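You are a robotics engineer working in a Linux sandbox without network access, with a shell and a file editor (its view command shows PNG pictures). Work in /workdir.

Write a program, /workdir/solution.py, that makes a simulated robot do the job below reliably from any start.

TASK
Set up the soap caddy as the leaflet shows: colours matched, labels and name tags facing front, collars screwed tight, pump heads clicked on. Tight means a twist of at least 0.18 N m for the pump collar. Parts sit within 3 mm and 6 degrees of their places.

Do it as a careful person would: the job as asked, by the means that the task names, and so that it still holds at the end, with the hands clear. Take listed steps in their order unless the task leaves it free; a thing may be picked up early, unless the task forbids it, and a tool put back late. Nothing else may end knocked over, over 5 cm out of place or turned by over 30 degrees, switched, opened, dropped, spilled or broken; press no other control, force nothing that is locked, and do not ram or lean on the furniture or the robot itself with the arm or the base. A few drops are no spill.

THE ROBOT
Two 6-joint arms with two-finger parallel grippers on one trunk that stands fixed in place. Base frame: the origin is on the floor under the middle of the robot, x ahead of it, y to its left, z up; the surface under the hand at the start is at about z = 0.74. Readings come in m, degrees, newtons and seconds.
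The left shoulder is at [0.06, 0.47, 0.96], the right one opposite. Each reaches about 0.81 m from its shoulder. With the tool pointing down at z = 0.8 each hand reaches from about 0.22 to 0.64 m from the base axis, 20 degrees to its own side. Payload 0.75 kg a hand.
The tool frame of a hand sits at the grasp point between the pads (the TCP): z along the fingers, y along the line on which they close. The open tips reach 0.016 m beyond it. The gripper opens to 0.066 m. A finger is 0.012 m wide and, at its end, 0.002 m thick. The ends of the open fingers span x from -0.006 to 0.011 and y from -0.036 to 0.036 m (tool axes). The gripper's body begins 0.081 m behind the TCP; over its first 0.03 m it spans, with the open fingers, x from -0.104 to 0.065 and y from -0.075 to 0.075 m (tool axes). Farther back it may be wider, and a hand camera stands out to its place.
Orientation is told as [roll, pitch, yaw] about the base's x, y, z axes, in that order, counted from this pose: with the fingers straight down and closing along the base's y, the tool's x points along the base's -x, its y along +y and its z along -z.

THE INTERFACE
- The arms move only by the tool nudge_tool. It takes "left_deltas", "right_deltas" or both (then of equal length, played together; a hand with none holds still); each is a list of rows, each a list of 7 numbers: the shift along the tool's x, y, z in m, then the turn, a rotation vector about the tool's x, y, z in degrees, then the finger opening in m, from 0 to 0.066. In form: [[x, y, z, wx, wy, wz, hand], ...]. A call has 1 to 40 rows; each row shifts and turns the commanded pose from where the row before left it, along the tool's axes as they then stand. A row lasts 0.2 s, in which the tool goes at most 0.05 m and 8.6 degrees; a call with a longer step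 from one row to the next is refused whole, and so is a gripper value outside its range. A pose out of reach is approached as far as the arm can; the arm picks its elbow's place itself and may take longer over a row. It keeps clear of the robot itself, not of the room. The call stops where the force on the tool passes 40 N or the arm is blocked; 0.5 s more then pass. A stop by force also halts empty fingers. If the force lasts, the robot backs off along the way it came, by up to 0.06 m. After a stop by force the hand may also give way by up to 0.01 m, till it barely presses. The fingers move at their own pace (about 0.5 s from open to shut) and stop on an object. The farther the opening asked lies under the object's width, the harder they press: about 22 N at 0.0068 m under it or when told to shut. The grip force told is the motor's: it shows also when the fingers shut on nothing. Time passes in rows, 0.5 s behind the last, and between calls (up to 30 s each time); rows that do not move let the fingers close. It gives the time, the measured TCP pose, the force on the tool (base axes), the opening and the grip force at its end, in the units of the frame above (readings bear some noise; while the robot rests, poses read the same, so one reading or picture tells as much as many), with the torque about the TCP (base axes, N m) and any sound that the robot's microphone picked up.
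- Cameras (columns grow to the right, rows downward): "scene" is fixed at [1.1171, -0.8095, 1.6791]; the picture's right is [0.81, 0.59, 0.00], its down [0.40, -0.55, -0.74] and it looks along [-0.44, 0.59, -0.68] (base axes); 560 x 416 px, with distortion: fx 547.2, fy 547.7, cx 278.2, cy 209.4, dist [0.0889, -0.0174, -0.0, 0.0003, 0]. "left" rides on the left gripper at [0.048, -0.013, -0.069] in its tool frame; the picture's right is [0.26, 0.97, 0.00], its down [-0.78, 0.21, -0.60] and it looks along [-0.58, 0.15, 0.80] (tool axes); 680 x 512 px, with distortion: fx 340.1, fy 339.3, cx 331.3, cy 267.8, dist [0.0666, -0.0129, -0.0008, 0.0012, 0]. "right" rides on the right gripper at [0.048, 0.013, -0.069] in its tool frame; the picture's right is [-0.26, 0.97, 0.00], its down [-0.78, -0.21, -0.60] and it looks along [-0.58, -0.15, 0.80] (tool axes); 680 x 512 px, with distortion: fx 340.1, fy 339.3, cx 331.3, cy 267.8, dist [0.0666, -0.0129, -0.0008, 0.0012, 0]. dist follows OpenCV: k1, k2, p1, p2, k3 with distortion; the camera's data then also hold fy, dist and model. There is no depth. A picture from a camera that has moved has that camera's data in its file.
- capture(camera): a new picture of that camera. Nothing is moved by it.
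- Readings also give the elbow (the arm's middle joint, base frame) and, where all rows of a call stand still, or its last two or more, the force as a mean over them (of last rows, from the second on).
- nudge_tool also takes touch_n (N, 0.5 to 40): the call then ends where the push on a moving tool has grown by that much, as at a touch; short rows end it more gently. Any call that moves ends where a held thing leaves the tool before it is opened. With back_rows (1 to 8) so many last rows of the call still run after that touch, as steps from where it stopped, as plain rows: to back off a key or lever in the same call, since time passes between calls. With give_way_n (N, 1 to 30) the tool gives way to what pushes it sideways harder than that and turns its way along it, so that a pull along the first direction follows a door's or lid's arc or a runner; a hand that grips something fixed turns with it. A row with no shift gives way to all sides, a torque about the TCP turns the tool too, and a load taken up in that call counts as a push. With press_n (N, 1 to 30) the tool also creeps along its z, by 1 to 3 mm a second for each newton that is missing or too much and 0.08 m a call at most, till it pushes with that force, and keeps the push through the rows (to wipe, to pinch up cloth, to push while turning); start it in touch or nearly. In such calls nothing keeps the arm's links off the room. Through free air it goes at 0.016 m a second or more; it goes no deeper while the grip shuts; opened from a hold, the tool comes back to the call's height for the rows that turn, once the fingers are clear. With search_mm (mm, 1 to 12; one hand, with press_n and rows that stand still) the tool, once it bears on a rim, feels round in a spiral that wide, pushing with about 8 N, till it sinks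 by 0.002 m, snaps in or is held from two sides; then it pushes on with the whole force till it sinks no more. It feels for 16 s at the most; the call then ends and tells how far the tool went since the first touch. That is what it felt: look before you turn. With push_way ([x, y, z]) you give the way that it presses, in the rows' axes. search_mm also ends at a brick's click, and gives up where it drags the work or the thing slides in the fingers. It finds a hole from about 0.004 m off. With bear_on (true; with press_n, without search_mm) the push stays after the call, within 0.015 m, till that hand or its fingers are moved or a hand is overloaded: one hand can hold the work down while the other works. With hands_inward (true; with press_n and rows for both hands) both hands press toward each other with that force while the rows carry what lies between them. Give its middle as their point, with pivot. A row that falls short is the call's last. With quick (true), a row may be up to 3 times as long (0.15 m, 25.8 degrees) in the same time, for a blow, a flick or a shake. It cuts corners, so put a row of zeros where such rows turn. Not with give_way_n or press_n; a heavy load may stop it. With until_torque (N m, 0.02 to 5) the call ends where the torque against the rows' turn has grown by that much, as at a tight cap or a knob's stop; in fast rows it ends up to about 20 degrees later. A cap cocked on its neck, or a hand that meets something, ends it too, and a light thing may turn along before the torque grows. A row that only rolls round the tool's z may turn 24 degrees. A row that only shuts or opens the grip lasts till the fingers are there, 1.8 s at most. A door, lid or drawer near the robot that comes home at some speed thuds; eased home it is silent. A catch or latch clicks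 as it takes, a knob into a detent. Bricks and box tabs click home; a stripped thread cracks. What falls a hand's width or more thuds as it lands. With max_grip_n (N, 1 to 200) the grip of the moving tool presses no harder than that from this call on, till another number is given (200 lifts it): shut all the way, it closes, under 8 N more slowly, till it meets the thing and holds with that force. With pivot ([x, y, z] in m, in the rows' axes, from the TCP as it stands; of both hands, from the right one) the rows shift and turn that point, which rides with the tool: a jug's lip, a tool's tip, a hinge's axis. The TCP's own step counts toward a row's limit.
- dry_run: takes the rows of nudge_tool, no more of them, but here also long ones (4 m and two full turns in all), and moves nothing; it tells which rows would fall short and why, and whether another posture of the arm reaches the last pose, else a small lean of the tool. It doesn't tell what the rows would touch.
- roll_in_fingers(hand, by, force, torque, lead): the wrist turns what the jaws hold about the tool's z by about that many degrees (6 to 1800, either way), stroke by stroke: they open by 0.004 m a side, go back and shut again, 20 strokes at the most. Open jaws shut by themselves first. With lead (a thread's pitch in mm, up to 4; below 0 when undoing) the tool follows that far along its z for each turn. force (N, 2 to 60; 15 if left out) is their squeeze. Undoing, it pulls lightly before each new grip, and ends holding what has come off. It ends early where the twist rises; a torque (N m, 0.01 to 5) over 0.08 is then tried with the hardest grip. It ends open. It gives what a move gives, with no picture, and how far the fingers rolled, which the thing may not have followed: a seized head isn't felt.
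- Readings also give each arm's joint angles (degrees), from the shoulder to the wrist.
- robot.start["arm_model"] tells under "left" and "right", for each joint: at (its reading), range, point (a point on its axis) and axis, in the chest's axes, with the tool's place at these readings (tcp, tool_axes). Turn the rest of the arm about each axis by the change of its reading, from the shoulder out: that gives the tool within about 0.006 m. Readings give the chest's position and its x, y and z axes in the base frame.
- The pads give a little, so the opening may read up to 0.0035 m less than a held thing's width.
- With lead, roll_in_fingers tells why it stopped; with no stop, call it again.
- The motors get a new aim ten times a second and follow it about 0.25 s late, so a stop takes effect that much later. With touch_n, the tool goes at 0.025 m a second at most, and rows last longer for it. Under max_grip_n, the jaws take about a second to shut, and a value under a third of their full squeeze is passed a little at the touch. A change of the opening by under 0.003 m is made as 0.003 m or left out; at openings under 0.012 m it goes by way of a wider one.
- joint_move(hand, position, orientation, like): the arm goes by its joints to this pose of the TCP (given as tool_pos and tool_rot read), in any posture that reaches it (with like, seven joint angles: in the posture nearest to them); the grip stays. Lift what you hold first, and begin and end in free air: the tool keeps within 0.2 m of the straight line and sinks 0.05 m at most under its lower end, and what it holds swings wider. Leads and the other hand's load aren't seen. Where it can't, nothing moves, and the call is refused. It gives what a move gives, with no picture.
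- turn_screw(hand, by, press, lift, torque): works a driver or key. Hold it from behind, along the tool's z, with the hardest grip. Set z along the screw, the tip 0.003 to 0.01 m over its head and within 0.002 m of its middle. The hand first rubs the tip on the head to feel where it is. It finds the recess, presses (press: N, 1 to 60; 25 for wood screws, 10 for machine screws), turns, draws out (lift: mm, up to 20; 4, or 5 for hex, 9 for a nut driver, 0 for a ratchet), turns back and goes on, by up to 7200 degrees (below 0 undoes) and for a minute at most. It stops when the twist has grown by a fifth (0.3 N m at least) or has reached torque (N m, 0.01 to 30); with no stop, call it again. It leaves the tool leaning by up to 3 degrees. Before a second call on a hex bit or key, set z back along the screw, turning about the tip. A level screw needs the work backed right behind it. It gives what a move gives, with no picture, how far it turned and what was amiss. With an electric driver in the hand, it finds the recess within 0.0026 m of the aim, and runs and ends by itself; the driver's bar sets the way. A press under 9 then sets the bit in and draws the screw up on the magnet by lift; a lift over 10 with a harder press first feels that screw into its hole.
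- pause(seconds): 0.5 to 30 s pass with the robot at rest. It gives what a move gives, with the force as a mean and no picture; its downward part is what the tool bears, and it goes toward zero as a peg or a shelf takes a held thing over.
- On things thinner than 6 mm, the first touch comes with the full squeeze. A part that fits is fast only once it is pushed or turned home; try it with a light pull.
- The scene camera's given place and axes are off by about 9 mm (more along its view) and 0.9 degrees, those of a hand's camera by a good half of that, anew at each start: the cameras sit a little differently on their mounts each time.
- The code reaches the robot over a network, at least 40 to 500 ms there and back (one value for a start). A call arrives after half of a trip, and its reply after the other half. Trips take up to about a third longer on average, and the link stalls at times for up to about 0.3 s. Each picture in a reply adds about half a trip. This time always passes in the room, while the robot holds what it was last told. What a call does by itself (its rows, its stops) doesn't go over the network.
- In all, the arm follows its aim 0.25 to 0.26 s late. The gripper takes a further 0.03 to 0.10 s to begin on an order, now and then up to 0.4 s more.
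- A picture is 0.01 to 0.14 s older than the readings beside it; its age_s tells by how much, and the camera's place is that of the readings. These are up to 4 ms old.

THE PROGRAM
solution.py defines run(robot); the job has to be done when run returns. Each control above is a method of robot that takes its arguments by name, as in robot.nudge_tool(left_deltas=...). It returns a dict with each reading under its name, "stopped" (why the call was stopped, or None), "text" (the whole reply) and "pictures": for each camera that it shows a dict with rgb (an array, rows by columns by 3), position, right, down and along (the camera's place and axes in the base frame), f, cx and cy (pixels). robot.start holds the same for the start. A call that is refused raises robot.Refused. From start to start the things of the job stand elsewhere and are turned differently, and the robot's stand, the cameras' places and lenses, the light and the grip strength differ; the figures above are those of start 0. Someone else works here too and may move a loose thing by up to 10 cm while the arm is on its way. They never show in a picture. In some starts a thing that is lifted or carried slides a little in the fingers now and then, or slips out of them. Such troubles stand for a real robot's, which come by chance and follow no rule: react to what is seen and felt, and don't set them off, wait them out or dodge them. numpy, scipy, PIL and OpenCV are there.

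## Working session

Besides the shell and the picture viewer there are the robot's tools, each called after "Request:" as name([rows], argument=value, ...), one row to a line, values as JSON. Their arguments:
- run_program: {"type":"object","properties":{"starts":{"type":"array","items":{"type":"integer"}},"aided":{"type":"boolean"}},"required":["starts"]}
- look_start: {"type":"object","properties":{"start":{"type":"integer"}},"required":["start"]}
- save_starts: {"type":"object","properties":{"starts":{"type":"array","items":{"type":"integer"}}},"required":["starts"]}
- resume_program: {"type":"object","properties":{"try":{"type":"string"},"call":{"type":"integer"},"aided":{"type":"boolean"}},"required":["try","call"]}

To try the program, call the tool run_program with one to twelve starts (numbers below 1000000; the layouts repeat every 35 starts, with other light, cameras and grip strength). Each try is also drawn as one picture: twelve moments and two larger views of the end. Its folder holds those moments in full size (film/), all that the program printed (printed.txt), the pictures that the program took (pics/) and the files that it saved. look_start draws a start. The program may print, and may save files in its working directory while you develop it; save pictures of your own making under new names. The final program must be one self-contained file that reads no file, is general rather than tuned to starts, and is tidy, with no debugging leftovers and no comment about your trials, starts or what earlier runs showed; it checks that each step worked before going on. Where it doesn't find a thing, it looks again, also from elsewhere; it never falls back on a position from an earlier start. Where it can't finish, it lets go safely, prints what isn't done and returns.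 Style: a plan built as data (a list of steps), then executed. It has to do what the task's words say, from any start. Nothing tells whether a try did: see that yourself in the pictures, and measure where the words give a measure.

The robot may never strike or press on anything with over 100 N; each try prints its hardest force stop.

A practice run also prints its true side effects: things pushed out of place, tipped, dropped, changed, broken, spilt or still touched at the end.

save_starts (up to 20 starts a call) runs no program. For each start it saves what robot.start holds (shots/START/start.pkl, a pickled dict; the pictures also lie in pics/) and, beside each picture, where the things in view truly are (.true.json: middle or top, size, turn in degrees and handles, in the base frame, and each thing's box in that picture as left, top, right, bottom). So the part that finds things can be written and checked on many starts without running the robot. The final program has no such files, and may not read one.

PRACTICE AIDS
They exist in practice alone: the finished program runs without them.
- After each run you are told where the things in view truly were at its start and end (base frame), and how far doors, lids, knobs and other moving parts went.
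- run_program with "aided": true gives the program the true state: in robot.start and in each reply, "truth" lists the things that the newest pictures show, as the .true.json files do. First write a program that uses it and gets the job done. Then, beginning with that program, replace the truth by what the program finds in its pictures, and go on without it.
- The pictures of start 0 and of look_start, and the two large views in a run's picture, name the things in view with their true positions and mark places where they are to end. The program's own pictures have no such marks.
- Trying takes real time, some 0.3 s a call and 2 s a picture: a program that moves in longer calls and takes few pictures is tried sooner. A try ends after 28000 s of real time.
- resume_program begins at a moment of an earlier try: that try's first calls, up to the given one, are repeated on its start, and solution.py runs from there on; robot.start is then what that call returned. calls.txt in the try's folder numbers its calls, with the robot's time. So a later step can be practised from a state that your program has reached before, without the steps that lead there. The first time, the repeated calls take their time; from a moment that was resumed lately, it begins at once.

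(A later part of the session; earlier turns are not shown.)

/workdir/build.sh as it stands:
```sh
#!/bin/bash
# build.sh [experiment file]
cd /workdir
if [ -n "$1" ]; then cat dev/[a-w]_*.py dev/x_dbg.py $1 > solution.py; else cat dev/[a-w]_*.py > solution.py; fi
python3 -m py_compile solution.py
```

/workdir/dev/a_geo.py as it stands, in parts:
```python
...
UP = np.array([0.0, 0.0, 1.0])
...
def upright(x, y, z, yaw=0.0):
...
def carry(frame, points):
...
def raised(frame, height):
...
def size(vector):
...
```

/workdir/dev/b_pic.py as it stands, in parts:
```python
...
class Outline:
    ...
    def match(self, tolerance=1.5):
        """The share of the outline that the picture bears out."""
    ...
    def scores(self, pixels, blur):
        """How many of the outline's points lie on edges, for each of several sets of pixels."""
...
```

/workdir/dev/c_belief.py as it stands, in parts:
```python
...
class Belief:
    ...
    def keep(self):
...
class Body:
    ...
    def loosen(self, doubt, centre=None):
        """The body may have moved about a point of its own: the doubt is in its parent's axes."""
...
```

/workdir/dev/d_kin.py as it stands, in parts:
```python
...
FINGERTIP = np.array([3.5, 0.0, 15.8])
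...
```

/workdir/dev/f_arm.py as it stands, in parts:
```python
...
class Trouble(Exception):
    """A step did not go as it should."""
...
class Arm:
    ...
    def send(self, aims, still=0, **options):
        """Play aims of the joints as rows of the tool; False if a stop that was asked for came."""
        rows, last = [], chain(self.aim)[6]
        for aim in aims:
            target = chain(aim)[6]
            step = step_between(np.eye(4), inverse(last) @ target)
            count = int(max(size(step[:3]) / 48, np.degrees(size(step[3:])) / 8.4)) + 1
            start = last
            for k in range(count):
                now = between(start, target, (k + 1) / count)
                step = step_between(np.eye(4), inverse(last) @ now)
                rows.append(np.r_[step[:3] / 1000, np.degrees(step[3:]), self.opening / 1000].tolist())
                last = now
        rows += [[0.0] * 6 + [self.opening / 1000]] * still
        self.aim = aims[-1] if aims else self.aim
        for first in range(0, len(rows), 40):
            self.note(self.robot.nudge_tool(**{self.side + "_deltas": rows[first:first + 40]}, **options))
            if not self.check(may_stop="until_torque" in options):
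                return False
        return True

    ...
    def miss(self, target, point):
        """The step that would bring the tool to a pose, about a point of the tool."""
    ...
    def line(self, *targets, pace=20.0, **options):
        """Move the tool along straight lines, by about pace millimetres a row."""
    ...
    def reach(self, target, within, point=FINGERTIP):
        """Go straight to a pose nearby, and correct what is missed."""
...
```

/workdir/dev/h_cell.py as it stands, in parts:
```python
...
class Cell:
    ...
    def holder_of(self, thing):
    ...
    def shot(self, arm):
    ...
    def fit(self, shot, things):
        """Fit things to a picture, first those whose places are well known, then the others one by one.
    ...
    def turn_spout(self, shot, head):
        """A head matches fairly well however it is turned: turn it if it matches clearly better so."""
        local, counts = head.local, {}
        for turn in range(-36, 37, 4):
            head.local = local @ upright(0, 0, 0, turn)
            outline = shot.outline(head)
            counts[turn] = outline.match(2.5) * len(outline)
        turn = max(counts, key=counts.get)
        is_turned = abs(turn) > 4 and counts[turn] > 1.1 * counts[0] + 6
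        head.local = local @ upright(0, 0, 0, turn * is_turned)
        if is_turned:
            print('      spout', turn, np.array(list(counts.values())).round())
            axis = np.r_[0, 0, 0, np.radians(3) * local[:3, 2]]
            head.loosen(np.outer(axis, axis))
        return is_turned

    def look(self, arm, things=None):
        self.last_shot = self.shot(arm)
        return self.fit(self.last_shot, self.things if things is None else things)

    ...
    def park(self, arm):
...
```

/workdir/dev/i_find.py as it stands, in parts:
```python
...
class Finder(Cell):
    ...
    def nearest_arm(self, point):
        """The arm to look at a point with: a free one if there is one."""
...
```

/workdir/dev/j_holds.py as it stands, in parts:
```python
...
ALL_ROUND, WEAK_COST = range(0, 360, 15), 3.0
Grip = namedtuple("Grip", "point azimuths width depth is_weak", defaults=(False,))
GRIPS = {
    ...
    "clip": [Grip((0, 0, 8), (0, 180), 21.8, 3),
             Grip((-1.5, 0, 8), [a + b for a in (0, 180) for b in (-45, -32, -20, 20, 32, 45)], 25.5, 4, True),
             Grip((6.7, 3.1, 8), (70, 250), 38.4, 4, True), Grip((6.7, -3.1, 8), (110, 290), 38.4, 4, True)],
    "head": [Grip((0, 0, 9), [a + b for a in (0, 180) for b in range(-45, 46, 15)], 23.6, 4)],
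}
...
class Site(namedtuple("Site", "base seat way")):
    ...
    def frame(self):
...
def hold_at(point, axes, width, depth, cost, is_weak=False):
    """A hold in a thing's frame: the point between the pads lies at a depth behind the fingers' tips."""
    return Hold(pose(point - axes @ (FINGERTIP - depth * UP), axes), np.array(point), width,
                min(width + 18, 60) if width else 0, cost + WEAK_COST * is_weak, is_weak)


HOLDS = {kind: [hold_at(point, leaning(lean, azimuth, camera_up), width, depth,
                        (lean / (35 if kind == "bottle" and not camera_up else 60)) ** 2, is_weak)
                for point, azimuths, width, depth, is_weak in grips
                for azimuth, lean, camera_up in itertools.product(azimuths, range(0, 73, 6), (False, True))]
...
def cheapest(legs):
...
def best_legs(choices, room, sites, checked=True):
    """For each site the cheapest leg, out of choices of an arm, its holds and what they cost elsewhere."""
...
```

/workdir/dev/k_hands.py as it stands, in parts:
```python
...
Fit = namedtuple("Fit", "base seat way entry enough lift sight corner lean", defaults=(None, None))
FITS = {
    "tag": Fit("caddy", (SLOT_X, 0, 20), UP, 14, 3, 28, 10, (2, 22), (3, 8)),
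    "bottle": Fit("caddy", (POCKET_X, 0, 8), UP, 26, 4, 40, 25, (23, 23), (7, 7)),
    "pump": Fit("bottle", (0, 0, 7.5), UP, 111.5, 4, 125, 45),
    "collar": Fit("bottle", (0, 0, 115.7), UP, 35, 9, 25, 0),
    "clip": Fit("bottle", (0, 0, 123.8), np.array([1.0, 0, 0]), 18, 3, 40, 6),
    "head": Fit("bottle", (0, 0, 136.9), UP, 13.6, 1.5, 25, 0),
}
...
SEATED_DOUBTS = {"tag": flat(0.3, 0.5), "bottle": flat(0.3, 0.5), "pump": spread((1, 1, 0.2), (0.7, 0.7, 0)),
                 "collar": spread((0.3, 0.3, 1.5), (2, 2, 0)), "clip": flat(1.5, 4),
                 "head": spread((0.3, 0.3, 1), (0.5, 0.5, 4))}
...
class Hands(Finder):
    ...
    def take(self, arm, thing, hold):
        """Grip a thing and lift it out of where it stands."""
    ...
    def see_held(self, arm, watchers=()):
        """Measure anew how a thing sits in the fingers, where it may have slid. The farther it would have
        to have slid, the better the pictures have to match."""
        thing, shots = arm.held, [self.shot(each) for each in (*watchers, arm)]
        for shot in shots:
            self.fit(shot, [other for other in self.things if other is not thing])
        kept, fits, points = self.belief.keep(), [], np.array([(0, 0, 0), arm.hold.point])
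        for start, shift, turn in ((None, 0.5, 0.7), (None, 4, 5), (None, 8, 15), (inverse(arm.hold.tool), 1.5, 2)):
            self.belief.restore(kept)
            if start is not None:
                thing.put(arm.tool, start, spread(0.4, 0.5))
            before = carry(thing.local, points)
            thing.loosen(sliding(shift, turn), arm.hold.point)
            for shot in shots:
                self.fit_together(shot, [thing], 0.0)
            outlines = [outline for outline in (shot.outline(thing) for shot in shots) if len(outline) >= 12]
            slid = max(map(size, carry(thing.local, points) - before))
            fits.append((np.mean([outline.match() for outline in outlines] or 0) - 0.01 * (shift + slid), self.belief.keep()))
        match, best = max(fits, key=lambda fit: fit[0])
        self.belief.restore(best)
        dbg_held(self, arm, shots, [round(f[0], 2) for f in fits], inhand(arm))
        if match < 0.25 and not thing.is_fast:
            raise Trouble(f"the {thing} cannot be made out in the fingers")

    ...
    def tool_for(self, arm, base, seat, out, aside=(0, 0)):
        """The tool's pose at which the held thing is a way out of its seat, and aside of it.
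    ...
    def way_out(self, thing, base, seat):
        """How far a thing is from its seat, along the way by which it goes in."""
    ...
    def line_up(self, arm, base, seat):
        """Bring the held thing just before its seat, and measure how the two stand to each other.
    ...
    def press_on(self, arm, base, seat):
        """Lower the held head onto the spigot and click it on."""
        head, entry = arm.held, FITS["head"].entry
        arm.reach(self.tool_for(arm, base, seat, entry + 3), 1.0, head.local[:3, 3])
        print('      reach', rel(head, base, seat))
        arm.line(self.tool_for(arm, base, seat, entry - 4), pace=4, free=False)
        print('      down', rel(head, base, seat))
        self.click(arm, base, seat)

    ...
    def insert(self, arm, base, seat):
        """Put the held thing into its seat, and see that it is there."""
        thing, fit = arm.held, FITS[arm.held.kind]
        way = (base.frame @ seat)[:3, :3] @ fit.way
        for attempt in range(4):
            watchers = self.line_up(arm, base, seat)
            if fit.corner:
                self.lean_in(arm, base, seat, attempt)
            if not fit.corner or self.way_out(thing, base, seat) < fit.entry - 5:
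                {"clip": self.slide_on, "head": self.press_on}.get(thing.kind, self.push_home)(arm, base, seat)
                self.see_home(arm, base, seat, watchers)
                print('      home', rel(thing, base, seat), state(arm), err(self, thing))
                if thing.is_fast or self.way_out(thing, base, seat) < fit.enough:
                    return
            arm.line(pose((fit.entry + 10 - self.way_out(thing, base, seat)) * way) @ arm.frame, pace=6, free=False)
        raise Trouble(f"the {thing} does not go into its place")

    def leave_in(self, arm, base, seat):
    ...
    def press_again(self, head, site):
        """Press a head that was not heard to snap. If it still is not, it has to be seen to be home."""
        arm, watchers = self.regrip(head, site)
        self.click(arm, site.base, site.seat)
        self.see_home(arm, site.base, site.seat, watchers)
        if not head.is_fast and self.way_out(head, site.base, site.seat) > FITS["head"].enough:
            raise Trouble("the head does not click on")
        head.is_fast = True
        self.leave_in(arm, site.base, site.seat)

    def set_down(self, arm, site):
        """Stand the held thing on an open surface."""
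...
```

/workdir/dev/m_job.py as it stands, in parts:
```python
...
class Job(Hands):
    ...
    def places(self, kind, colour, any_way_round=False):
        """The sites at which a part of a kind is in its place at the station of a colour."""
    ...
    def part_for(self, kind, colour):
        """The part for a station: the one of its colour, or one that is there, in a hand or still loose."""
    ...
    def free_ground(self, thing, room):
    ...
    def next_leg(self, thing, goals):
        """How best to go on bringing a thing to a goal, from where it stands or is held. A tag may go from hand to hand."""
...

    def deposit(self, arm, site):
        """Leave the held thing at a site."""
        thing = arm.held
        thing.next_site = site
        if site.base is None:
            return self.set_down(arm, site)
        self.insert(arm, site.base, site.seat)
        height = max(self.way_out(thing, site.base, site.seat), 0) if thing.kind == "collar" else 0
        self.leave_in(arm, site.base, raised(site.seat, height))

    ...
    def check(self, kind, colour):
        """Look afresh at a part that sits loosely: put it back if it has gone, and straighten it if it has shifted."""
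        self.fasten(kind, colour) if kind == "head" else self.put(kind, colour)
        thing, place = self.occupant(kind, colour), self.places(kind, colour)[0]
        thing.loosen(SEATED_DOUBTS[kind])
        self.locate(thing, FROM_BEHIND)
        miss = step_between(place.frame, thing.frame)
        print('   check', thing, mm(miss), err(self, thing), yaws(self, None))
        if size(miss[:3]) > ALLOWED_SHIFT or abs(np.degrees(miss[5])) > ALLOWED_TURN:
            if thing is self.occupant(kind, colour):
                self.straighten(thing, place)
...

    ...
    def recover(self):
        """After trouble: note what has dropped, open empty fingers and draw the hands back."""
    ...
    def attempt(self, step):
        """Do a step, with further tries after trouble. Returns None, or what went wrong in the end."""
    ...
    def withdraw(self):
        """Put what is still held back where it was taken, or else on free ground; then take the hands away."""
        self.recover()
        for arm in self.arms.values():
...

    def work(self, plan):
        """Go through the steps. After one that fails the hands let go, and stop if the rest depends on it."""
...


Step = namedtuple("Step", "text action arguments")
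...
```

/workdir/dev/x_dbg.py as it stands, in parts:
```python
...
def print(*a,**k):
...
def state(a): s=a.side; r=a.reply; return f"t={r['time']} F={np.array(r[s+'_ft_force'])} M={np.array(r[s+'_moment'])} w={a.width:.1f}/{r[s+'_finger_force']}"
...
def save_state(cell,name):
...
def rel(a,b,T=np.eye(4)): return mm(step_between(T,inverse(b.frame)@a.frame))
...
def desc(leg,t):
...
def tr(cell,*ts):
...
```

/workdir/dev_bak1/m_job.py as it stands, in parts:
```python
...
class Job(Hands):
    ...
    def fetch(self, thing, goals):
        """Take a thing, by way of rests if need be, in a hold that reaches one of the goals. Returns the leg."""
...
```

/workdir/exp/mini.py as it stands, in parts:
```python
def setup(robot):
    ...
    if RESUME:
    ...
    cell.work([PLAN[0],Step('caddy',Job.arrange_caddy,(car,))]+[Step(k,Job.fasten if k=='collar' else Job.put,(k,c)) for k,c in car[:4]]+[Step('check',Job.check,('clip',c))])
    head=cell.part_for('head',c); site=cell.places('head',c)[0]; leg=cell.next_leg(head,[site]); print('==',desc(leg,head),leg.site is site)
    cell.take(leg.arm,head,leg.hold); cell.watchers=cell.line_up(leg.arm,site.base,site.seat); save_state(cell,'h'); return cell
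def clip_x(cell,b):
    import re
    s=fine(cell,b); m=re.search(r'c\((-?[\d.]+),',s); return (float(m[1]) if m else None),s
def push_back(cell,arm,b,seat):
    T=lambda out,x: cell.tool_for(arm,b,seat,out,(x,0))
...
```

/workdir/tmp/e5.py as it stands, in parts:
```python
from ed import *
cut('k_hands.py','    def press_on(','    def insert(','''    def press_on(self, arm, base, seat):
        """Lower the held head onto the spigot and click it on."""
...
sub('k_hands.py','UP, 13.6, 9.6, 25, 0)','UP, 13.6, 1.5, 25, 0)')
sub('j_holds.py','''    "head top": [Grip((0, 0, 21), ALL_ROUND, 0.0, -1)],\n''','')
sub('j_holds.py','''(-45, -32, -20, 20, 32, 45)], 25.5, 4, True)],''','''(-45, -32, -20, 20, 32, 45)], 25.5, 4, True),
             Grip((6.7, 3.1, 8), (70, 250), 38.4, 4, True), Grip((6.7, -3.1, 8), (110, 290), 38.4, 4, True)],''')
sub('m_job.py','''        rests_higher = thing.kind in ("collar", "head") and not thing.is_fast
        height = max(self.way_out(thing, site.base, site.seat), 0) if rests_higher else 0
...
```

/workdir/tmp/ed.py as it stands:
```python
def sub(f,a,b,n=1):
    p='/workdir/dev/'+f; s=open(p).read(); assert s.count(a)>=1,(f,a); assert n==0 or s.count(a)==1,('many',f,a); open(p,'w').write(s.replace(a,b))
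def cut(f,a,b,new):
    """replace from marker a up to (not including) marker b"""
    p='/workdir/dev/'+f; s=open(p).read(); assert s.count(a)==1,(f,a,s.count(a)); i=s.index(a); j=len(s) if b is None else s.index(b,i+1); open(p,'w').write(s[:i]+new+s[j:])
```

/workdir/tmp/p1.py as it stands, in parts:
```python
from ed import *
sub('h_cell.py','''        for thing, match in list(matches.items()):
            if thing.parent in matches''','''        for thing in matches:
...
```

```bash
cd /workdir/tmp; cat > p2.py <<'E'
from ed import *
cut('h_cell.py','        local, counts = head.local, {}','    def look(self','''        local, scores = head.local, {}
        for turn in range(-32, 33, 4):
            head.local = local @ upright(0, 0, 0, turn)
            outline = shot.outline(head)
            scores[turn] = (outline.match(2.5) - 0.5) * len(outline)
        turn = max(scores, key=scores.get)
        is_turned = abs(turn) > 4 and scores[turn] > scores[0] + 8
        head.local = local @ upright(0, 0, 0, turn * is_turned)
        if is_turned:
            print('      spout', turn, np.array(list(scores.values())).round())
            axis = np.r_[0, 0, 0, np.radians(3) * local[:3, 2]]
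            head.loosen(np.outer(axis, axis))
        return is_turned

''')
sub('j_holds.py','"point azimuths width depth is_weak", defaults=(False,))','"point azimuths width depth cost", defaults=(0.0,))')
sub('j_holds.py','25.5, 4, True)','25.5, 4, WEAK_COST)')
sub('j_holds.py','38.4, 4, True)','38.4, 4, WEAK_COST)',0)
sub('j_holds.py','''for b in range(-45, 46, 15)], 23.6, 4)],''','''for b in range(-30, 31, 15)], 23.6, 4),
             Grip((0, 0, 9), (45, 135, 225, 315), 23.6, 4, 1.0)],''')
sub('j_holds.py','cost + WEAK_COST * is_weak, is_weak)','cost, is_weak)')
sub('j_holds.py','''(lean / (35 if kind == "bottle" and not camera_up else 60)) ** 2, is_weak)
                for point, azimuths, width, depth, is_weak in grips''','''cost + (lean / (35 if kind == "bottle" and not camera_up else 60)) ** 2, cost >= WEAK_COST)
                for point, azimuths, width, depth, cost in grips''')
sub('k_hands.py','''        kept, fits, points = self.belief.keep(), []''','''        if thing.kind == "head":
            self.turn_spout(shots[-1], thing)
        kept, fits, points = self.belief.keep(), []''')
sub('k_hands.py','''"head": Fit("bottle", (0, 0, 136.9), UP, 13.6, 1.5, 25, 0),''','''"head": Fit("bottle", (0, 0, 136.9), UP, 13.6, 8, 25, 0),''')
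sub('k_hands.py','''self.way_out(head, site.base, site.seat) > FITS["head"].enough:''','''self.way_out(head, site.base, site.seat) > 1.5:''')
sub('k_hands.py','''        arm.reach(self.tool_for(arm, base, seat, entry + 3), 1.0, head.local[:3, 3])''','''        arm.reach(self.tool_for(arm, base, seat, entry + 7), 1.5, head.local[:3, 3])''')
sub('k_hands.py','''        """Put the held thing into its seat, and see that it is there."""''','''        """Put the held thing into its seat, and see that it is there. False if it will not go in, or has slid
        so far in the fingers that their tips would be in the way."""''')
sub('k_hands.py','''            watchers = self.line_up(arm, base, seat)
            if fit.corner:
                self.lean_in''','''            watchers = self.line_up(arm, base, seat)
            if thing.kind in ("clip", "head") and size(carry(thing.local, arm.hold.point) - FINGERTIP + 3.5 * UP) > 6:
                break
            if fit.corner:
                self.lean_in''')
sub('k_hands.py','''                if thing.is_fast or self.way_out(thing, base, seat) < fit.enough:
                    return
''','''                if thing.is_fast or max(self.way_out(thing, base, seat), (thing.frame - base.frame @ seat)[2, 3]) < fit.enough:
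                    return True
''')
sub('k_hands.py','''        raise Trouble(f"the {thing} does not go into its place")
''','''        return False
''')
sub('m_job.py','''        self.insert(arm, site.base, site.seat)
''','''        if not self.insert(arm, site.base, site.seat):
            if thing.kind not in ("tag", "pump"):
                self.put_aside(arm)
            raise Trouble(f"the {thing} does not go into its place")
''')
sub('m_job.py','''    def deposit(self, arm, site):''','''    def put_aside(self, arm):
        """Stand the held thing on free ground; a tag or a pump, which cannot stand, where it was taken."""
        thing, room = arm.held, self.room(without=self.missing)
        sites = [thing.last_site] if thing.kind in ("tag", "pump") else self.free_ground(thing, room)
        self.set_down(arm, cheapest(best_legs([(arm, [arm.hold], 0)], room, sites)).site)

    def deposit(self, arm, site):''')
cut('m_job.py','        """Put what is still held back','    def work(','''        """Put down what is still held, and take the hands away."""
        self.recover()
        for arm in self.arms.values():
            if arm.held:
                self.put_aside(arm)
        for arm in self.arms.values():
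            self.park(arm)

''')
sub('m_job.py','''        thing.loosen(SEATED_DOUBTS[kind])
''','''        thing.loosen(SEATED_DOUBTS[kind])
        self.park(self.nearest_arm(thing.frame[:3, 3]).other)
''')
E
python3 p2.py; sed -n 110,175p ../dev/j_holds.py; cat ../dev/g_room.py
```

```text
    fetch, bring = thinned(fetch, 2), thinned(choices_at(arms, room, kind, goals[0]), 2)
    hopes = [first.cost + second.cost + RELAY_COST
             for first, second in zip(best_legs(fetch, room, rests(), False), best_legs(bring, room, rests(), False))]
    order = [k for k in np.argsort(hopes) if np.isfinite(hopes[k])]
    while order and hopes[order[0]] < best.cost - 0.3:
        sites, order = [rests()[k] for k in order[:60]], order[60:]
        for first, second in zip(best_legs(fetch, room, sites), best_legs(bring, room, sites)):
            best = cheapest([best, first._replace(cost=first.cost + second.cost + RELAY_COST)])
    if best.cost < DEAR or relays < 2:
        return best
    by_bearing = {(leg.arm, leg.site.base, round(yaw_of(leg.site.frame) / 30)): leg
                  for leg in sorted(best_legs(fetch, room, rests()), key=lambda leg: -leg.cost) if leg.cost < best.cost}
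    firsts = list(by_bearing.values())
    if not firsts:
        return best
    costs = {arm: hold_costs(arm, room, HOLDS[kind], [leg.site for leg in firsts])
             + [[leg.cost + RELAY_COST] for leg in firsts] for arm in arms}
    second = plan_carry(arms, room, kind, [(arm, HOLDS[kind], costs[arm].min(0)) for arm in arms], goals, rests,
                        relays - 1)
    if second.cost < best.cost:
        first = firsts[costs[second.arm][:, [hold is second.hold for hold in HOLDS[kind]]].argmin()]
        return first._replace(cost=second.cost)
    return best


def easiest(arms, room, kind, site):
    return best_legs([(arm, HOLDS[kind], 0) for arm in arms], room, [site])[0]


def plan_passes(first, last):
    """The leg on which a tag goes from one leg's arm and hold to another's, from hand to hand in the air."""
    if not np.isfinite(first.cost + last.cost):
        return Leg(None, None, last.site, np.inf)

    def crowding(holds):
        ways = np.array([hold.tool[:3, 2] for hold in (first.hold, *holds, last.hold)])
        return (ways[1:] * ways[:-1]).sum(1).max()

    others = min(itertools.product(PASSING_HOLDS, repeat=1 if first.arm is last.arm else 2), key=crowding)
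    return Leg(first.arm, first.hold, last.site, first.cost + last.cost + PASS_COST, (*others, last.hold))


def plan_meeting(giver, room, hold):
    """The joint angles at which an arm best offers what it has, for the other arm to take with a hold; or None."""
    taker, chance, count = giver.other, np.random.default_rng(0), 6000
    middle = (giver.shoulder.frame[1, 3] + taker.shoulder.frame[1, 3]) / 2
    frames = np.tile(np.eye(4), (count, 1, 1))
    frames[:, :3, :3] = Rotation.from_quat(chance.normal(size=(count, 4))).as_matrix()
    frames[:, :3, 3] = chance.uniform((-30, middle - 60, 130), (60, middle + 60, 230), (count, 3))
    (giving, costs), (taking, more) = [
        arm.solve(frames[:, None] @ np.array([tool, tool @ pose(-APPROACH * UP)]))
        for arm, tool in ((giver, inverse(giver.held.local)), (taker, hold.tool))]
    costs = costs.max(1) + more.max(1) + 0.05 * ((giving[:, 0] - giver.joints) ** 2).sum(1)
    costs += 2 * (np.ptp(giving, axis=1).max(1) + np.ptp(taking, axis=1).max(1))
    for k in np.argsort(costs)[:np.isfinite(costs).sum()]:
        hands = giver.balls(giving[k], giver.hold.opening), taker.balls(taking[k], hold.opening)
        if room.gaps(np.array(hands)).min() > 20 and Room([], hands[0][0]).gaps(hands[1]).min() > 0:
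            return giving[k, 0]
    return None


def free_spots(room, kind, frames):
    """Sites at those of the frames where a thing stands free, however it is turned."""
    reach = np.linalg.norm(SHAPES[kind].start[:, :2], axis=1).max()
    skin = np.vstack([circle(radius, z)[::2] for radius in (reach, reach / 2, 0)
                      for z in np.arange(10, SHAPES[kind].start[:, 2].max() + 25, 14)])


# ---------------------------------------------------------------------- keeping clear of things

SURROUNDINGS = [block(900, 900, -100, 0), block(900, 200, 0, 65, y=645), block(900, 200, 0, 65, y=-645),
                block(200, 900, 0, 65, x=450), block(200, 900, 0, 65, x=-440),
                *[block(*TRAY_HALF, -20, TRAY_FLOOR, 0, x, y) for x, y in TRAYS],
                *[rim for x, y in TRAYS for way in (1, -1) for rim in (
                    block(2, 135, 0, 10, 0, x + 148 * way, y), block(150, 2, 0, 10, 0, x, y + 133 * way))]]
RAISE_HAND, WANDERING = np.radians([0, -1, 0, 0, 1, 0]), np.radians([15, 15, 15, 30, 25, 35])


def skin_of(kind, frame, spacing=14.0):
    """Points all over the bulk of a thing."""
    points = []
    for centre, half, radius in BULK[kind]:
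        grid = np.stack(np.meshgrid(*[np.linspace(-h, h, int(2 * h / spacing) + 2) for h in half]), -1).reshape(-1, 3)
        grid = grid[(np.abs(grid) > half - 1e-6).any(1)]
        core = np.clip(grid[:, :2], radius - half[:2], half[:2] - radius)
        grid[:, :2] = core + radius * unit(grid[:, :2] - core)
        points.append(carry(frame @ centre, grid))
    return np.vstack(points)


class Room:
    """The table and the things on it as blocks, and balls that stand for an arm. A lost thing may be anywhere."""

    def __init__(self, things, balls=np.zeros((0, 4))):
        blocks = SURROUNDINGS + [(thing.frame @ centre, half, radius) for thing in things if not thing.lost
                                 for centre, half, radius in BULK[thing.kind]]
        lost = [thing for thing in things if thing.lost and thing.kind != "holder"]
        heights = [thing.shape.start[:, 2].max() + (TRAY_FLOOR if thing.lost else thing.frame[2, 3])
                   for thing in things if thing in lost or any(map(thing.rides_on, lost))]
        blocks += [block(900, 900, 0, max(heights))] if heights else []
        self.blocks = [(inverse(frame), half, radius) for frame, half, radius in blocks]
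        self.middles = np.array([frame[:3, 3] for frame, _, _ in blocks])
        self.extents = np.array([np.abs(frame[:3, :3]) @ half for frame, half, _ in blocks])
        self.balls = balls

    def gaps(self, balls, enough=30.0):
        """How far each set of balls (..., ball, 4) keeps from everything; no more is told than enough."""
        flat = balls.reshape(-1, 4)
        gaps = np.full(len(flat), enough)
        low, high = (flat[:, :3] - flat[:, 3:] - enough).T.copy(), (flat[:, :3] + flat[:, 3:] + enough).T.copy()
        for (back, half, radius), middle, extent in zip(self.blocks, self.middles, self.extents):
            near = np.flatnonzero(low[2] < middle[2] + extent[2])
            for axis in (1, 0):
                near = near[(low[axis, near] < (middle + extent)[axis]) & (high[axis, near] > (middle - extent)[axis])]
            if len(near):
                beyond = np.abs(carry(back, flat[near, :3])) - half
                side = beyond[:, :2] + radius
                side = np.hypot(*np.maximum(side, 0).T) + np.minimum(side.max(1), 0) - radius
                gap = np.hypot(np.maximum(side, 0), np.maximum(beyond[:, 2], 0))
                gap += np.minimum(np.maximum(side, beyond[:, 2]), 0)
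                gaps[near] = np.minimum(gaps[near], gap - flat[near, 3])
        if len(self.balls):
            apart = cdist(flat[:, :3], self.balls[:, :3]) - self.balls[:, 3]
            gaps = np.minimum(gaps, apart.min(1) - flat[:, 3])
        return gaps.reshape(balls.shape[:-1]).min(-1)


def eased(waypoints, pace=1.0):
    """Joint angles, row by row, along straight legs that start and end gently."""
    rows = []
    for start, end in zip(waypoints, waypoints[1:]):
        tools = chain(start + np.linspace(0, 1, 9)[:, None] * (end - start))[6]
        length = np.linalg.norm(np.diff(tools[:, :3, 3], axis=0), axis=1).sum()
        count = int(max(length / 28, np.degrees(np.abs(end - start)).max() / 6.5) / pace) + 2
        share = np.arange(1, count + 1) / count
        rows += list(start + (share - 0.1 * np.sin(2 * np.pi * share))[:, None] * (end - start))
    return np.array(rows)


def is_easy(joints):
    return np.isfinite(strain(joints, size(chain(joints)[4][:3, 3])))


def grown_way(start, end, is_clear):
    """Waypoints from a tree of clear legs that is grown at random from either end; or None."""
    chance, trees = np.random.default_rng(0), ([[start]], [[end]])
    for turn in range(800):
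        tree, other = trees[::1 - turn % 2 * 2]
        aim = start + chance.uniform() * (end - start) + 8 * RAISE_HAND + WANDERING * chance.normal(size=6)
        branch = min(tree, key=lambda branch: size((branch[-1] - aim) / WANDERING))
        branch = branch + [branch[-1] + chance.uniform(0.05, 0.7) * unit(aim - branch[-1])]
        if is_easy(branch[-1]) and is_clear(branch[-2:]):
            tree.append(branch)
            rest = min(other, key=lambda rest: size((rest[-1] - branch[-1]) / WANDERING))
            if is_clear([branch[-1], rest[-1]]):
                return (branch + rest[::-1])[::1 - turn % 2 * 2]
    return None


def shortened(way, is_clear):
    """The way without the waypoints that it can do without."""
    if len(way) < 3:
        return way
    farthest = next((k for k in range(len(way) - 1, 1, -1) if is_clear([way[0], way[k]])), 1)
    return way[:1] + shortened(way[farthest:], is_clear)


def route(arm, room, end):
    """Joint angles that lead an arm, with what it holds, clear of the room to other angles; or None.
    Only near its ends may the route come as close to things as the ends do."""
    start = arm.joints
    at_ends = room.gaps(arm.balls(np.array([start, end])), arm.berth + 2) - 1.5
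    lifted = [[start] + [start + a * RAISE_HAND] * (a > 0) + [end + b * RAISE_HAND] * (b > 0) + [end]
              for a, b in sorted(itertools.product((0, 5, 10, 18, 28), repeat=2), key=sum)]
    for berth, widening in ((arm.berth, 40.0), (arm.berth / 2, 0.0)):
        def is_clear(way):
            return all(map(is_easy, way[1:-1])) and all(
                (room.gaps(arm.balls(rows), berth + 1)
                 > np.minimum((at_ends + widening * cdist(rows, [start, end], "chebyshev")).min(1), berth)).all()
                for rows in (eased(way, pace) for pace in (2.0, 0.3)))

        way = next(filter(is_clear, lifted), None) or grown_way(start, end, is_clear)
        if way:
            return list(eased(shortened(way, is_clear)))
    return None
```

```bash
cd /workdir/tmp; cat > p3.py <<'E'
from ed import *
sub('m_job.py','''        self.set_down(arm, cheapest(best_legs([(arm, [arm.hold], 0)], room, sites)).site)''','''        hold = arm.hold._replace(tool=raised(arm.hold.tool, 6))
        self.set_down(arm, cheapest(best_legs([(arm, [hold], 0)], room, sites)).site)''')
E
python3 p3.py; cd ..; python3 - <<'E'
s=open('exp/mini.py').read()
i=s.index("    head=cell.part_for"); j=s.index("def clip_x")
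s=s[:i]+'''    def fetch(cell):
        head=cell.part_for('head',c); site=cell.places('head',c)[0]; leg=cell.next_leg(head,[site]); print('==',desc(leg,head),leg.site is site)
        if not cell.holder_of(head): cell.take(leg.arm,head,leg.hold)
        cell.watchers=cell.line_up(leg.arm,site.base,site.seat)
    cell.attempt(Step('fetch',fetch,())); save_state(cell,'h'); return cell
'''+s[j:s.index('def push_back')]
open('exp/mini.py','w').write(s)
E
(echo "RESUME=None"; cat exp/mini.py) > exp/e64.py; cat >> exp/e64.py <<'E'
def run(robot):
    cell=setup(robot); site=cell.places('head','teal')[0]; b,seat=site.base,site.seat
    arm=next(a for a in cell.arms.values() if a.held); head=arm.held; P=head.local[:3,3]; x0=clip_x(cell,b)[0]
    T=lambda out,a=(0,0): cell.tool_for(arm,b,seat,out,a); rng=np.random.default_rng(0)
    for k in range(10):
        a=rng.normal(size=2)*1.3; arm.line(T(42,a),pace=20); arm.line(T(21.6,a),pace=8); tr=[rel(head,b,seat)[:3]]
        for _ in range(3):
            arm.line(T(16.6),pace=6); tr.append(rel(head,b,seat)[:3])
            if size(arm.miss(T(16.6),P)[:3])<1: break
        x1,f=clip_x(cell,b); print('REACH',*np.round(tr,1),'clip',x0,x1,f); x0=x1
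        if x0 is None: return
    for r in (0,1.5,2.5,3.5):
      for d in ((-1,0),(0,1),(0,-1),(1,0))[:4 if r else 2]:
            a=r*np.array(d); arm.reach(T(20.6,a),1.5,P); r0=rel(head,b,seat)[:3]
            arm.line(T(10.6,a),pace=4,free=False); r1=rel(head,b,seat)[:3]; x1,f1=clip_x(cell,b); s1=state(arm)
            if r1[2]<12.8: arm.line(T(r1[2],(0,0)),pace=1,free=False)
            arm.line(raised(arm.frame,10),pace=2,free=False); x3,f3=clip_x(cell,b)
            print('TRIAL',a,r0.round(1),r1.round(1),'clip',x0,x1,x3,f1,'|',f3[f3.find('h('):])
            if x3 is None or '14' in f3[f3.find('h('):].split(' ')[0].split(',')[-1]: return
            x0=x3
E
./build.sh exp/e64.py
```

```text
(no output)
```

Request:
run_program(starts=[177,179,180,183,188,206], aided=true)

```text
start 177: the program ran to its end; ended at 653 s after 352 calls; force stops 0; side effects: sc head0 is still touched; picture: runs/064_start177/film.png
truly, at the start (base frame, m): square pump bottle middle [0.43, -0.155, 0.803], turned 98.0 degrees; name tag middle [0.525, -0.07, 0.762], turned 90.0 degrees; dip tube pump middle [0.408, 0.353, 0.819], turned 90.0 degrees; lock clip middle [0.607, -0.24, 0.75], turned 90.0 degrees; square pump bottle middle [0.43, -0.07, 0.803], turned 84.0 degrees; name tag middle [0.525, -0.24, 0.762], turned 90.0 degrees; dip tube pump middle [0.408, 0.425, 0.819], turned 90.0 degrees; lock clip middle [0.607, -0.155, 0.75], turned 90.0 degrees; square pump bottle middle [0.43, -0.24, 0.803], turned 94.0 degrees; name tag middle [0.525, -0.155, 0.762], turned 90.0 degrees; dip tube pump middle [0.408, 0.497, 0.819], turned 90.0 degrees; lock clip middle [0.607, -0.07, 0.75], turned 90.0 degrees; pump collar middle [0.505, 0.34, 0.752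], turned 90.0 degrees; press-on pump head middle [0.598, 0.343, 0.754], turned 105.0 degrees; pump collar middle [0.505, 0.425, 0.752], turned 90.0 degrees; press-on pump head middle [0.599, 0.423, 0.754], turned 80.0 degrees
truly, at the end (base frame, m): square pump bottle middle [0.44, 0.037, 0.816], turned 93.0 degrees; name tag middle [0.525, -0.07, 0.762], turned 90.0 degrees; dip tube pump middle [0.44, 0.037, 0.836], turned -175.0 degrees; lock clip middle [0.447, 0.037, 0.887], turned 91.0 degrees; square pump bottle middle [0.43, -0.07, 0.803], turned 84.0 degrees; name tag middle [0.525, -0.24, 0.762], turned 90.0 degrees; dip tube pump middle [0.408, 0.425, 0.819], turned 90.0 degrees; lock clip middle [0.607, -0.155, 0.75], turned 90.0 degrees; square pump bottle middle [0.43, -0.24, 0.803], turned 94.0 degrees; name tag middle [0.525, -0.155, 0.762], turned 90.0 degrees; dip tube pump middle [0.408, 0.497, 0.819], turned 90.0 degrees; lock clip middle [0.607, -0.07, 0.75], turned 90.0 degrees; pump collar middle [0.44, 0.037, 0.873], turned 22.0 degrees; press-on pump head middle [0.454, 0.037, 0.912], turned 93.0 degrees; pump collar middle [0.505, 0.425, 0.752], turned 90.0 degrees; press-on pump head middle [0.598, 0.423, 0.754], turned 80.0 degrees

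start 179: the program ran to its end; ended at 659 s after 385 calls; force stops 0; side effects: sc head0 is still touched; picture: runs/064_start179/film.png
truly, at the start (base frame, m): square pump bottle middle [0.439, -0.16, 0.803], turned 99.0 degrees; name tag middle [0.532, -0.073, 0.762], turned 91.0 degrees; dip tube pump middle [0.407, 0.348, 0.819], turned 91.0 degrees; lock clip middle [0.618, -0.241, 0.75], turned 91.0 degrees; square pump bottle middle [0.437, -0.075, 0.803], turned 85.0 degrees; name tag middle [0.536, -0.243, 0.762], turned 91.0 degrees; dip tube pump middle [0.406, 0.42, 0.819], turned 91.0 degrees; lock clip middle [0.616, -0.156, 0.75], turned 91.0 degrees; square pump bottle middle [0.44, -0.245, 0.803], turned 95.0 degrees; name tag middle [0.534, -0.158, 0.762], turned 91.0 degrees; dip tube pump middle [0.404, 0.492, 0.819], turned 91.0 degrees; lock clip middle [0.614, -0.071, 0.75], turned 91.0 degrees; pump collar middle [0.504, 0.337, 0.752], turned 91.0 degrees; press-on pump head middle [0.597, 0.342, 0.754], turned 106.0 degrees; pump collar middle [0.519, 0.409, 0.752], turned -110.0 degrees; press-on pump head middle [0.596, 0.421, 0.754], turned 81.0 degrees
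truly, at the end (base frame, m): square pump bottle middle [0.445, 0.033, 0.807], turned 94.0 degrees; name tag middle [0.532, -0.073, 0.762], turned 91.0 degrees; dip tube pump middle [0.445, 0.034, 0.827], turned 155.0 degrees; lock clip middle [0.453, 0.036, 0.878], turned 97.0 degrees; square pump bottle middle [0.437, -0.075, 0.803], turned 85.0 degrees; name tag middle [0.536, -0.243, 0.762], turned 91.0 degrees; dip tube pump middle [0.406, 0.42, 0.819], turned 91.0 degrees; lock clip middle [0.616, -0.156, 0.75], turned 91.0 degrees; square pump bottle middle [0.44, -0.245, 0.803], turned 95.0 degrees; name tag middle [0.534, -0.158, 0.762], turned 91.0 degrees; dip tube pump middle [0.404, 0.492, 0.819], turned 91.0 degrees; lock clip middle [0.614, -0.071, 0.75], turned 91.0 degrees; pump collar middle [0.445, 0.033, 0.864], turned 24.0 degrees; press-on pump head middle [0.463, 0.033, 0.92], turned 93.0 degrees; pump collar middle [0.519, 0.409, 0.752], turned -110.0 degrees; press-on pump head middle [0.596, 0.421, 0.754], turned 81.0 degrees

start 180: the program ran to its end; ended at 746 s after 399 calls; force stops 0; side effects: sc head0 is still touched; picture: runs/064_start180/film.png
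truly, at the start (base frame, m): square pump bottle middle [0.434, -0.351, 0.803], turned 99.0 degrees; name tag middle [0.528, -0.265, 0.762], turned 91.0 degrees; dip tube pump middle [0.405, 0.156, 0.819], turned 91.0 degrees; lock clip middle [0.612, -0.434, 0.75], turned 91.0 degrees; square pump bottle middle [0.433, -0.266, 0.803], turned 85.0 degrees; name tag middle [0.53, -0.435, 0.762], turned 91.0 degrees; dip tube pump middle [0.404, 0.228, 0.819], turned 91.0 degrees; lock clip middle [0.611, -0.349, 0.75], turned 91.0 degrees; square pump bottle middle [0.435, -0.436, 0.803], turned 95.0 degrees; name tag middle [0.529, -0.35, 0.762], turned 91.0 degrees; dip tube pump middle [0.403, 0.3, 0.819], turned 91.0 degrees; lock clip middle [0.61, -0.264, 0.75], turned 91.0 degrees; pump collar middle [0.502, 0.145, 0.752], turned 91.0 degrees; press-on pump head middle [0.596, 0.149, 0.754], turned 106.0 degrees; pump collar middle [0.501, 0.23, 0.752], turned 91.0 degrees; press-on pump head middle [0.595, 0.228, 0.754], turned 81.0 degrees
truly, at the end (base frame, m): square pump bottle middle [0.418, -0.099, 0.807], turned 90.0 degrees; name tag middle [0.528, -0.265, 0.762], turned 91.0 degrees; dip tube pump middle [0.418, -0.099, 0.827], turned 149.0 degrees; lock clip middle [0.557, -0.151, 0.75], turned 167.0 degrees; square pump bottle middle [0.433, -0.266, 0.803], turned 85.0 degrees; name tag middle [0.53, -0.435, 0.762], turned 91.0 degrees; dip tube pump middle [0.405, 0.229, 0.819], turned 91.0 degrees; lock clip middle [0.611, -0.349, 0.75], turned 91.0 degrees; square pump bottle middle [0.435, -0.436, 0.803], turned 95.0 degrees; name tag middle [0.529, -0.35, 0.762], turned 91.0 degrees; dip tube pump middle [0.404, 0.301, 0.819], turned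 91.0 degrees; lock clip middle [0.61, -0.264, 0.75], turned 91.0 degrees; pump collar middle [0.418, -0.099, 0.864], turned -38.0 degrees; press-on pump head middle [0.432, -0.096, 0.913], turned 88.0 degrees; pump collar middle [0.501, 0.231, 0.752], turned 91.0 degrees; press-on pump head middle [0.595, 0.229, 0.754], turned 81.0 degrees

start 183: the program ran to its end; ended at 773 s after 383 calls; force stops 0; side effects: sc head0 is still touched; picture: runs/064_start183/film.png
truly, at the start (base frame, m): square pump bottle middle [0.531, -0.251, 0.803], turned 98.0 degrees; name tag middle [0.626, -0.165, 0.762], turned 90.0 degrees; dip tube pump middle [0.505, 0.257, 0.819], turned 90.0 degrees; lock clip middle [0.709, -0.334, 0.75], turned 90.0 degrees; square pump bottle middle [0.531, -0.166, 0.803], turned 84.0 degrees; name tag middle [0.627, -0.335, 0.762], turned 90.0 degrees; dip tube pump middle [0.505, 0.329, 0.819], turned 90.0 degrees; lock clip middle [0.709, -0.249, 0.75], turned 90.0 degrees; square pump bottle middle [0.532, -0.336, 0.803], turned 94.0 degrees; name tag middle [0.627, -0.25, 0.762], turned 90.0 degrees; dip tube pump middle [0.504, 0.401, 0.819], turned 90.0 degrees; lock clip middle [0.708, -0.164, 0.75], turned 90.0 degrees; pump collar middle [0.603, 0.245, 0.752], turned 90.0 degrees; press-on pump head middle [0.696, 0.249, 0.754], turned 105.0 degrees; pump collar middle [0.62, 0.35, 0.752], turned 63.0 degrees; press-on pump head middle [0.695, 0.328, 0.754], turned 80.0 degrees
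truly, at the end (base frame, m): square pump bottle middle [0.519, -0.031, 0.807], turned 92.0 degrees; name tag middle [0.626, -0.165, 0.762], turned 90.0 degrees; dip tube pump middle [0.519, -0.031, 0.827], turned 157.0 degrees; lock clip middle [0.624, -0.019, 0.746], turned 93.0 degrees; square pump bottle middle [0.531, -0.166, 0.803], turned 84.0 degrees; name tag middle [0.627, -0.335, 0.762], turned 90.0 degrees; dip tube pump middle [0.505, 0.329, 0.819], turned 90.0 degrees; lock clip middle [0.709, -0.249, 0.75], turned 90.0 degrees; square pump bottle middle [0.532, -0.336, 0.803], turned 94.0 degrees; name tag middle [0.627, -0.25, 0.762], turned 90.0 degrees; dip tube pump middle [0.504, 0.401, 0.819], turned 90.0 degrees; lock clip middle [0.708, -0.164, 0.75], turned 90.0 degrees; pump collar middle [0.519, -0.031, 0.864], turned -38.0 degrees; press-on pump head middle [0.531, -0.03, 0.917], turned 91.0 degrees; pump collar middle [0.62, 0.35, 0.752], turned 63.0 degrees; press-on pump head middle [0.695, 0.328, 0.754], turned 80.0 degrees

start 188: the program ran to its end; ended at 774 s after 377 calls; force stops 0; side effects: sc head0 is still touched; picture: runs/064_start188/film.png
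truly, at the start (base frame, m): square pump bottle middle [0.474, -0.297, 0.803], turned 98.0 degrees; name tag middle [0.569, -0.212, 0.762], turned 90.0 degrees; dip tube pump middle [0.45, 0.21, 0.819], turned 90.0 degrees; lock clip middle [0.651, -0.382, 0.75], turned 90.0 degrees; square pump bottle middle [0.474, -0.212, 0.803], turned 84.0 degrees; name tag middle [0.569, -0.382, 0.762], turned 90.0 degrees; dip tube pump middle [0.449, 0.282, 0.819], turned 90.0 degrees; lock clip middle [0.651, -0.297, 0.75], turned 90.0 degrees; square pump bottle middle [0.474, -0.382, 0.803], turned 94.0 degrees; name tag middle [0.569, -0.297, 0.762], turned 90.0 degrees; dip tube pump middle [0.449, 0.354, 0.819], turned 90.0 degrees; lock clip middle [0.651, -0.212, 0.75], turned 90.0 degrees; pump collar middle [0.547, 0.198, 0.752], turned 90.0 degrees; press-on pump head middle [0.64, 0.202, 0.754], turned 105.0 degrees; pump collar middle [0.563, 0.272, 0.752], turned 71.0 degrees; press-on pump head middle [0.64, 0.281, 0.754], turned 80.0 degrees
truly, at the end (base frame, m): square pump bottle middle [0.473, -0.049, 0.807], turned 91.0 degrees; name tag middle [0.569, -0.212, 0.762], turned 90.0 degrees; dip tube pump middle [0.472, -0.049, 0.827], turned -1.0 degrees; lock clip middle [0.518, -0.05, 0.792], turned 107.0 degrees; square pump bottle middle [0.474, -0.212, 0.803], turned 84.0 degrees; name tag middle [0.569, -0.382, 0.762], turned 90.0 degrees; dip tube pump middle [0.448, 0.282, 0.819], turned 90.0 degrees; lock clip middle [0.651, -0.297, 0.75], turned 90.0 degrees; square pump bottle middle [0.474, -0.382, 0.803], turned 94.0 degrees; name tag middle [0.569, -0.297, 0.762], turned 90.0 degrees; dip tube pump middle [0.448, 0.354, 0.819],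 turned 90.0 degrees; lock clip middle [0.651, -0.212, 0.75], turned 90.0 degrees; pump collar middle [0.473, -0.049, 0.864], turned -74.0 degrees; press-on pump head middle [0.485, -0.05, 0.92], turned 88.0 degrees; pump collar middle [0.562, 0.272, 0.752], turned 71.0 degrees; press-on pump head middle [0.639, 0.28, 0.754], turned 80.0 degrees

start 206: the program ran to its end; ended at 560 s after 221 calls; force stops 0; side effects: sc head0 is still touched; picture: runs/064_start206/film.png
truly, at the start (base frame, m): square pump bottle middle [0.541, -0.264, 0.803], turned 100.0 degrees; name tag middle [0.633, -0.176, 0.762], turned 92.0 degrees; dip tube pump middle [0.502, 0.243, 0.819], turned 92.0 degrees; lock clip middle [0.721, -0.343, 0.75], turned 92.0 degrees; square pump bottle middle [0.538, -0.179, 0.803], turned 86.0 degrees; name tag middle [0.639, -0.346, 0.762], turned 92.0 degrees; dip tube pump middle [0.5, 0.315, 0.819], turned 92.0 degrees; lock clip middle [0.718, -0.258, 0.75], turned 92.0 degrees; square pump bottle middle [0.544, -0.349, 0.803], turned 96.0 degrees; name tag middle [0.636, -0.261, 0.762], turned 92.0 degrees; dip tube pump middle [0.498, 0.387, 0.819], turned 92.0 degrees; lock clip middle [0.715, -0.174, 0.75], turned 92.0 degrees; pump collar middle [0.6, 0.233, 0.752], turned 92.0 degrees; press-on pump head middle [0.693, 0.24, 0.754], turned 107.0 degrees; pump collar middle [0.602, 0.338, 0.752], turned -97.0 degrees; press-on pump head middle [0.69, 0.319, 0.754], turned 82.0 degrees
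truly, at the end (base frame, m): square pump bottle middle [0.537, -0.026, 0.807], turned 95.0 degrees; name tag middle [0.633, -0.176, 0.762], turned 92.0 degrees; dip tube pump middle [0.502, 0.243, 0.819], turned 92.0 degrees; lock clip middle [0.721, -0.343, 0.75], turned 92.0 degrees; square pump bottle middle [0.538, -0.179, 0.803], turned 86.0 degrees; name tag middle [0.639, -0.346, 0.762], turned 92.0 degrees; dip tube pump middle [0.5, 0.315, 0.819], turned 92.0 degrees; lock clip middle [0.718, -0.258, 0.75], turned 92.0 degrees; square pump bottle middle [0.544, -0.349, 0.803], turned 96.0 degrees; name tag middle [0.636, -0.261, 0.762], turned 92.0 degrees; dip tube pump middle [0.498, 0.387, 0.819], turned 92.0 degrees; lock clip middle [0.715, -0.174, 0.75], turned 92.0 degrees; pump collar middle [0.6, 0.233, 0.752], turned 92.0 degrees; press-on pump head middle [0.551, -0.026, 0.911], turned 93.0 degrees; pump collar middle [0.602, 0.338, 0.752], turned -97.0 degrees; press-on pump head middle [0.69, 0.319, 0.754], turned 82.0 degrees
Could not pump: the pump is not where it was.
Not done: pump; collar; clip; check
```

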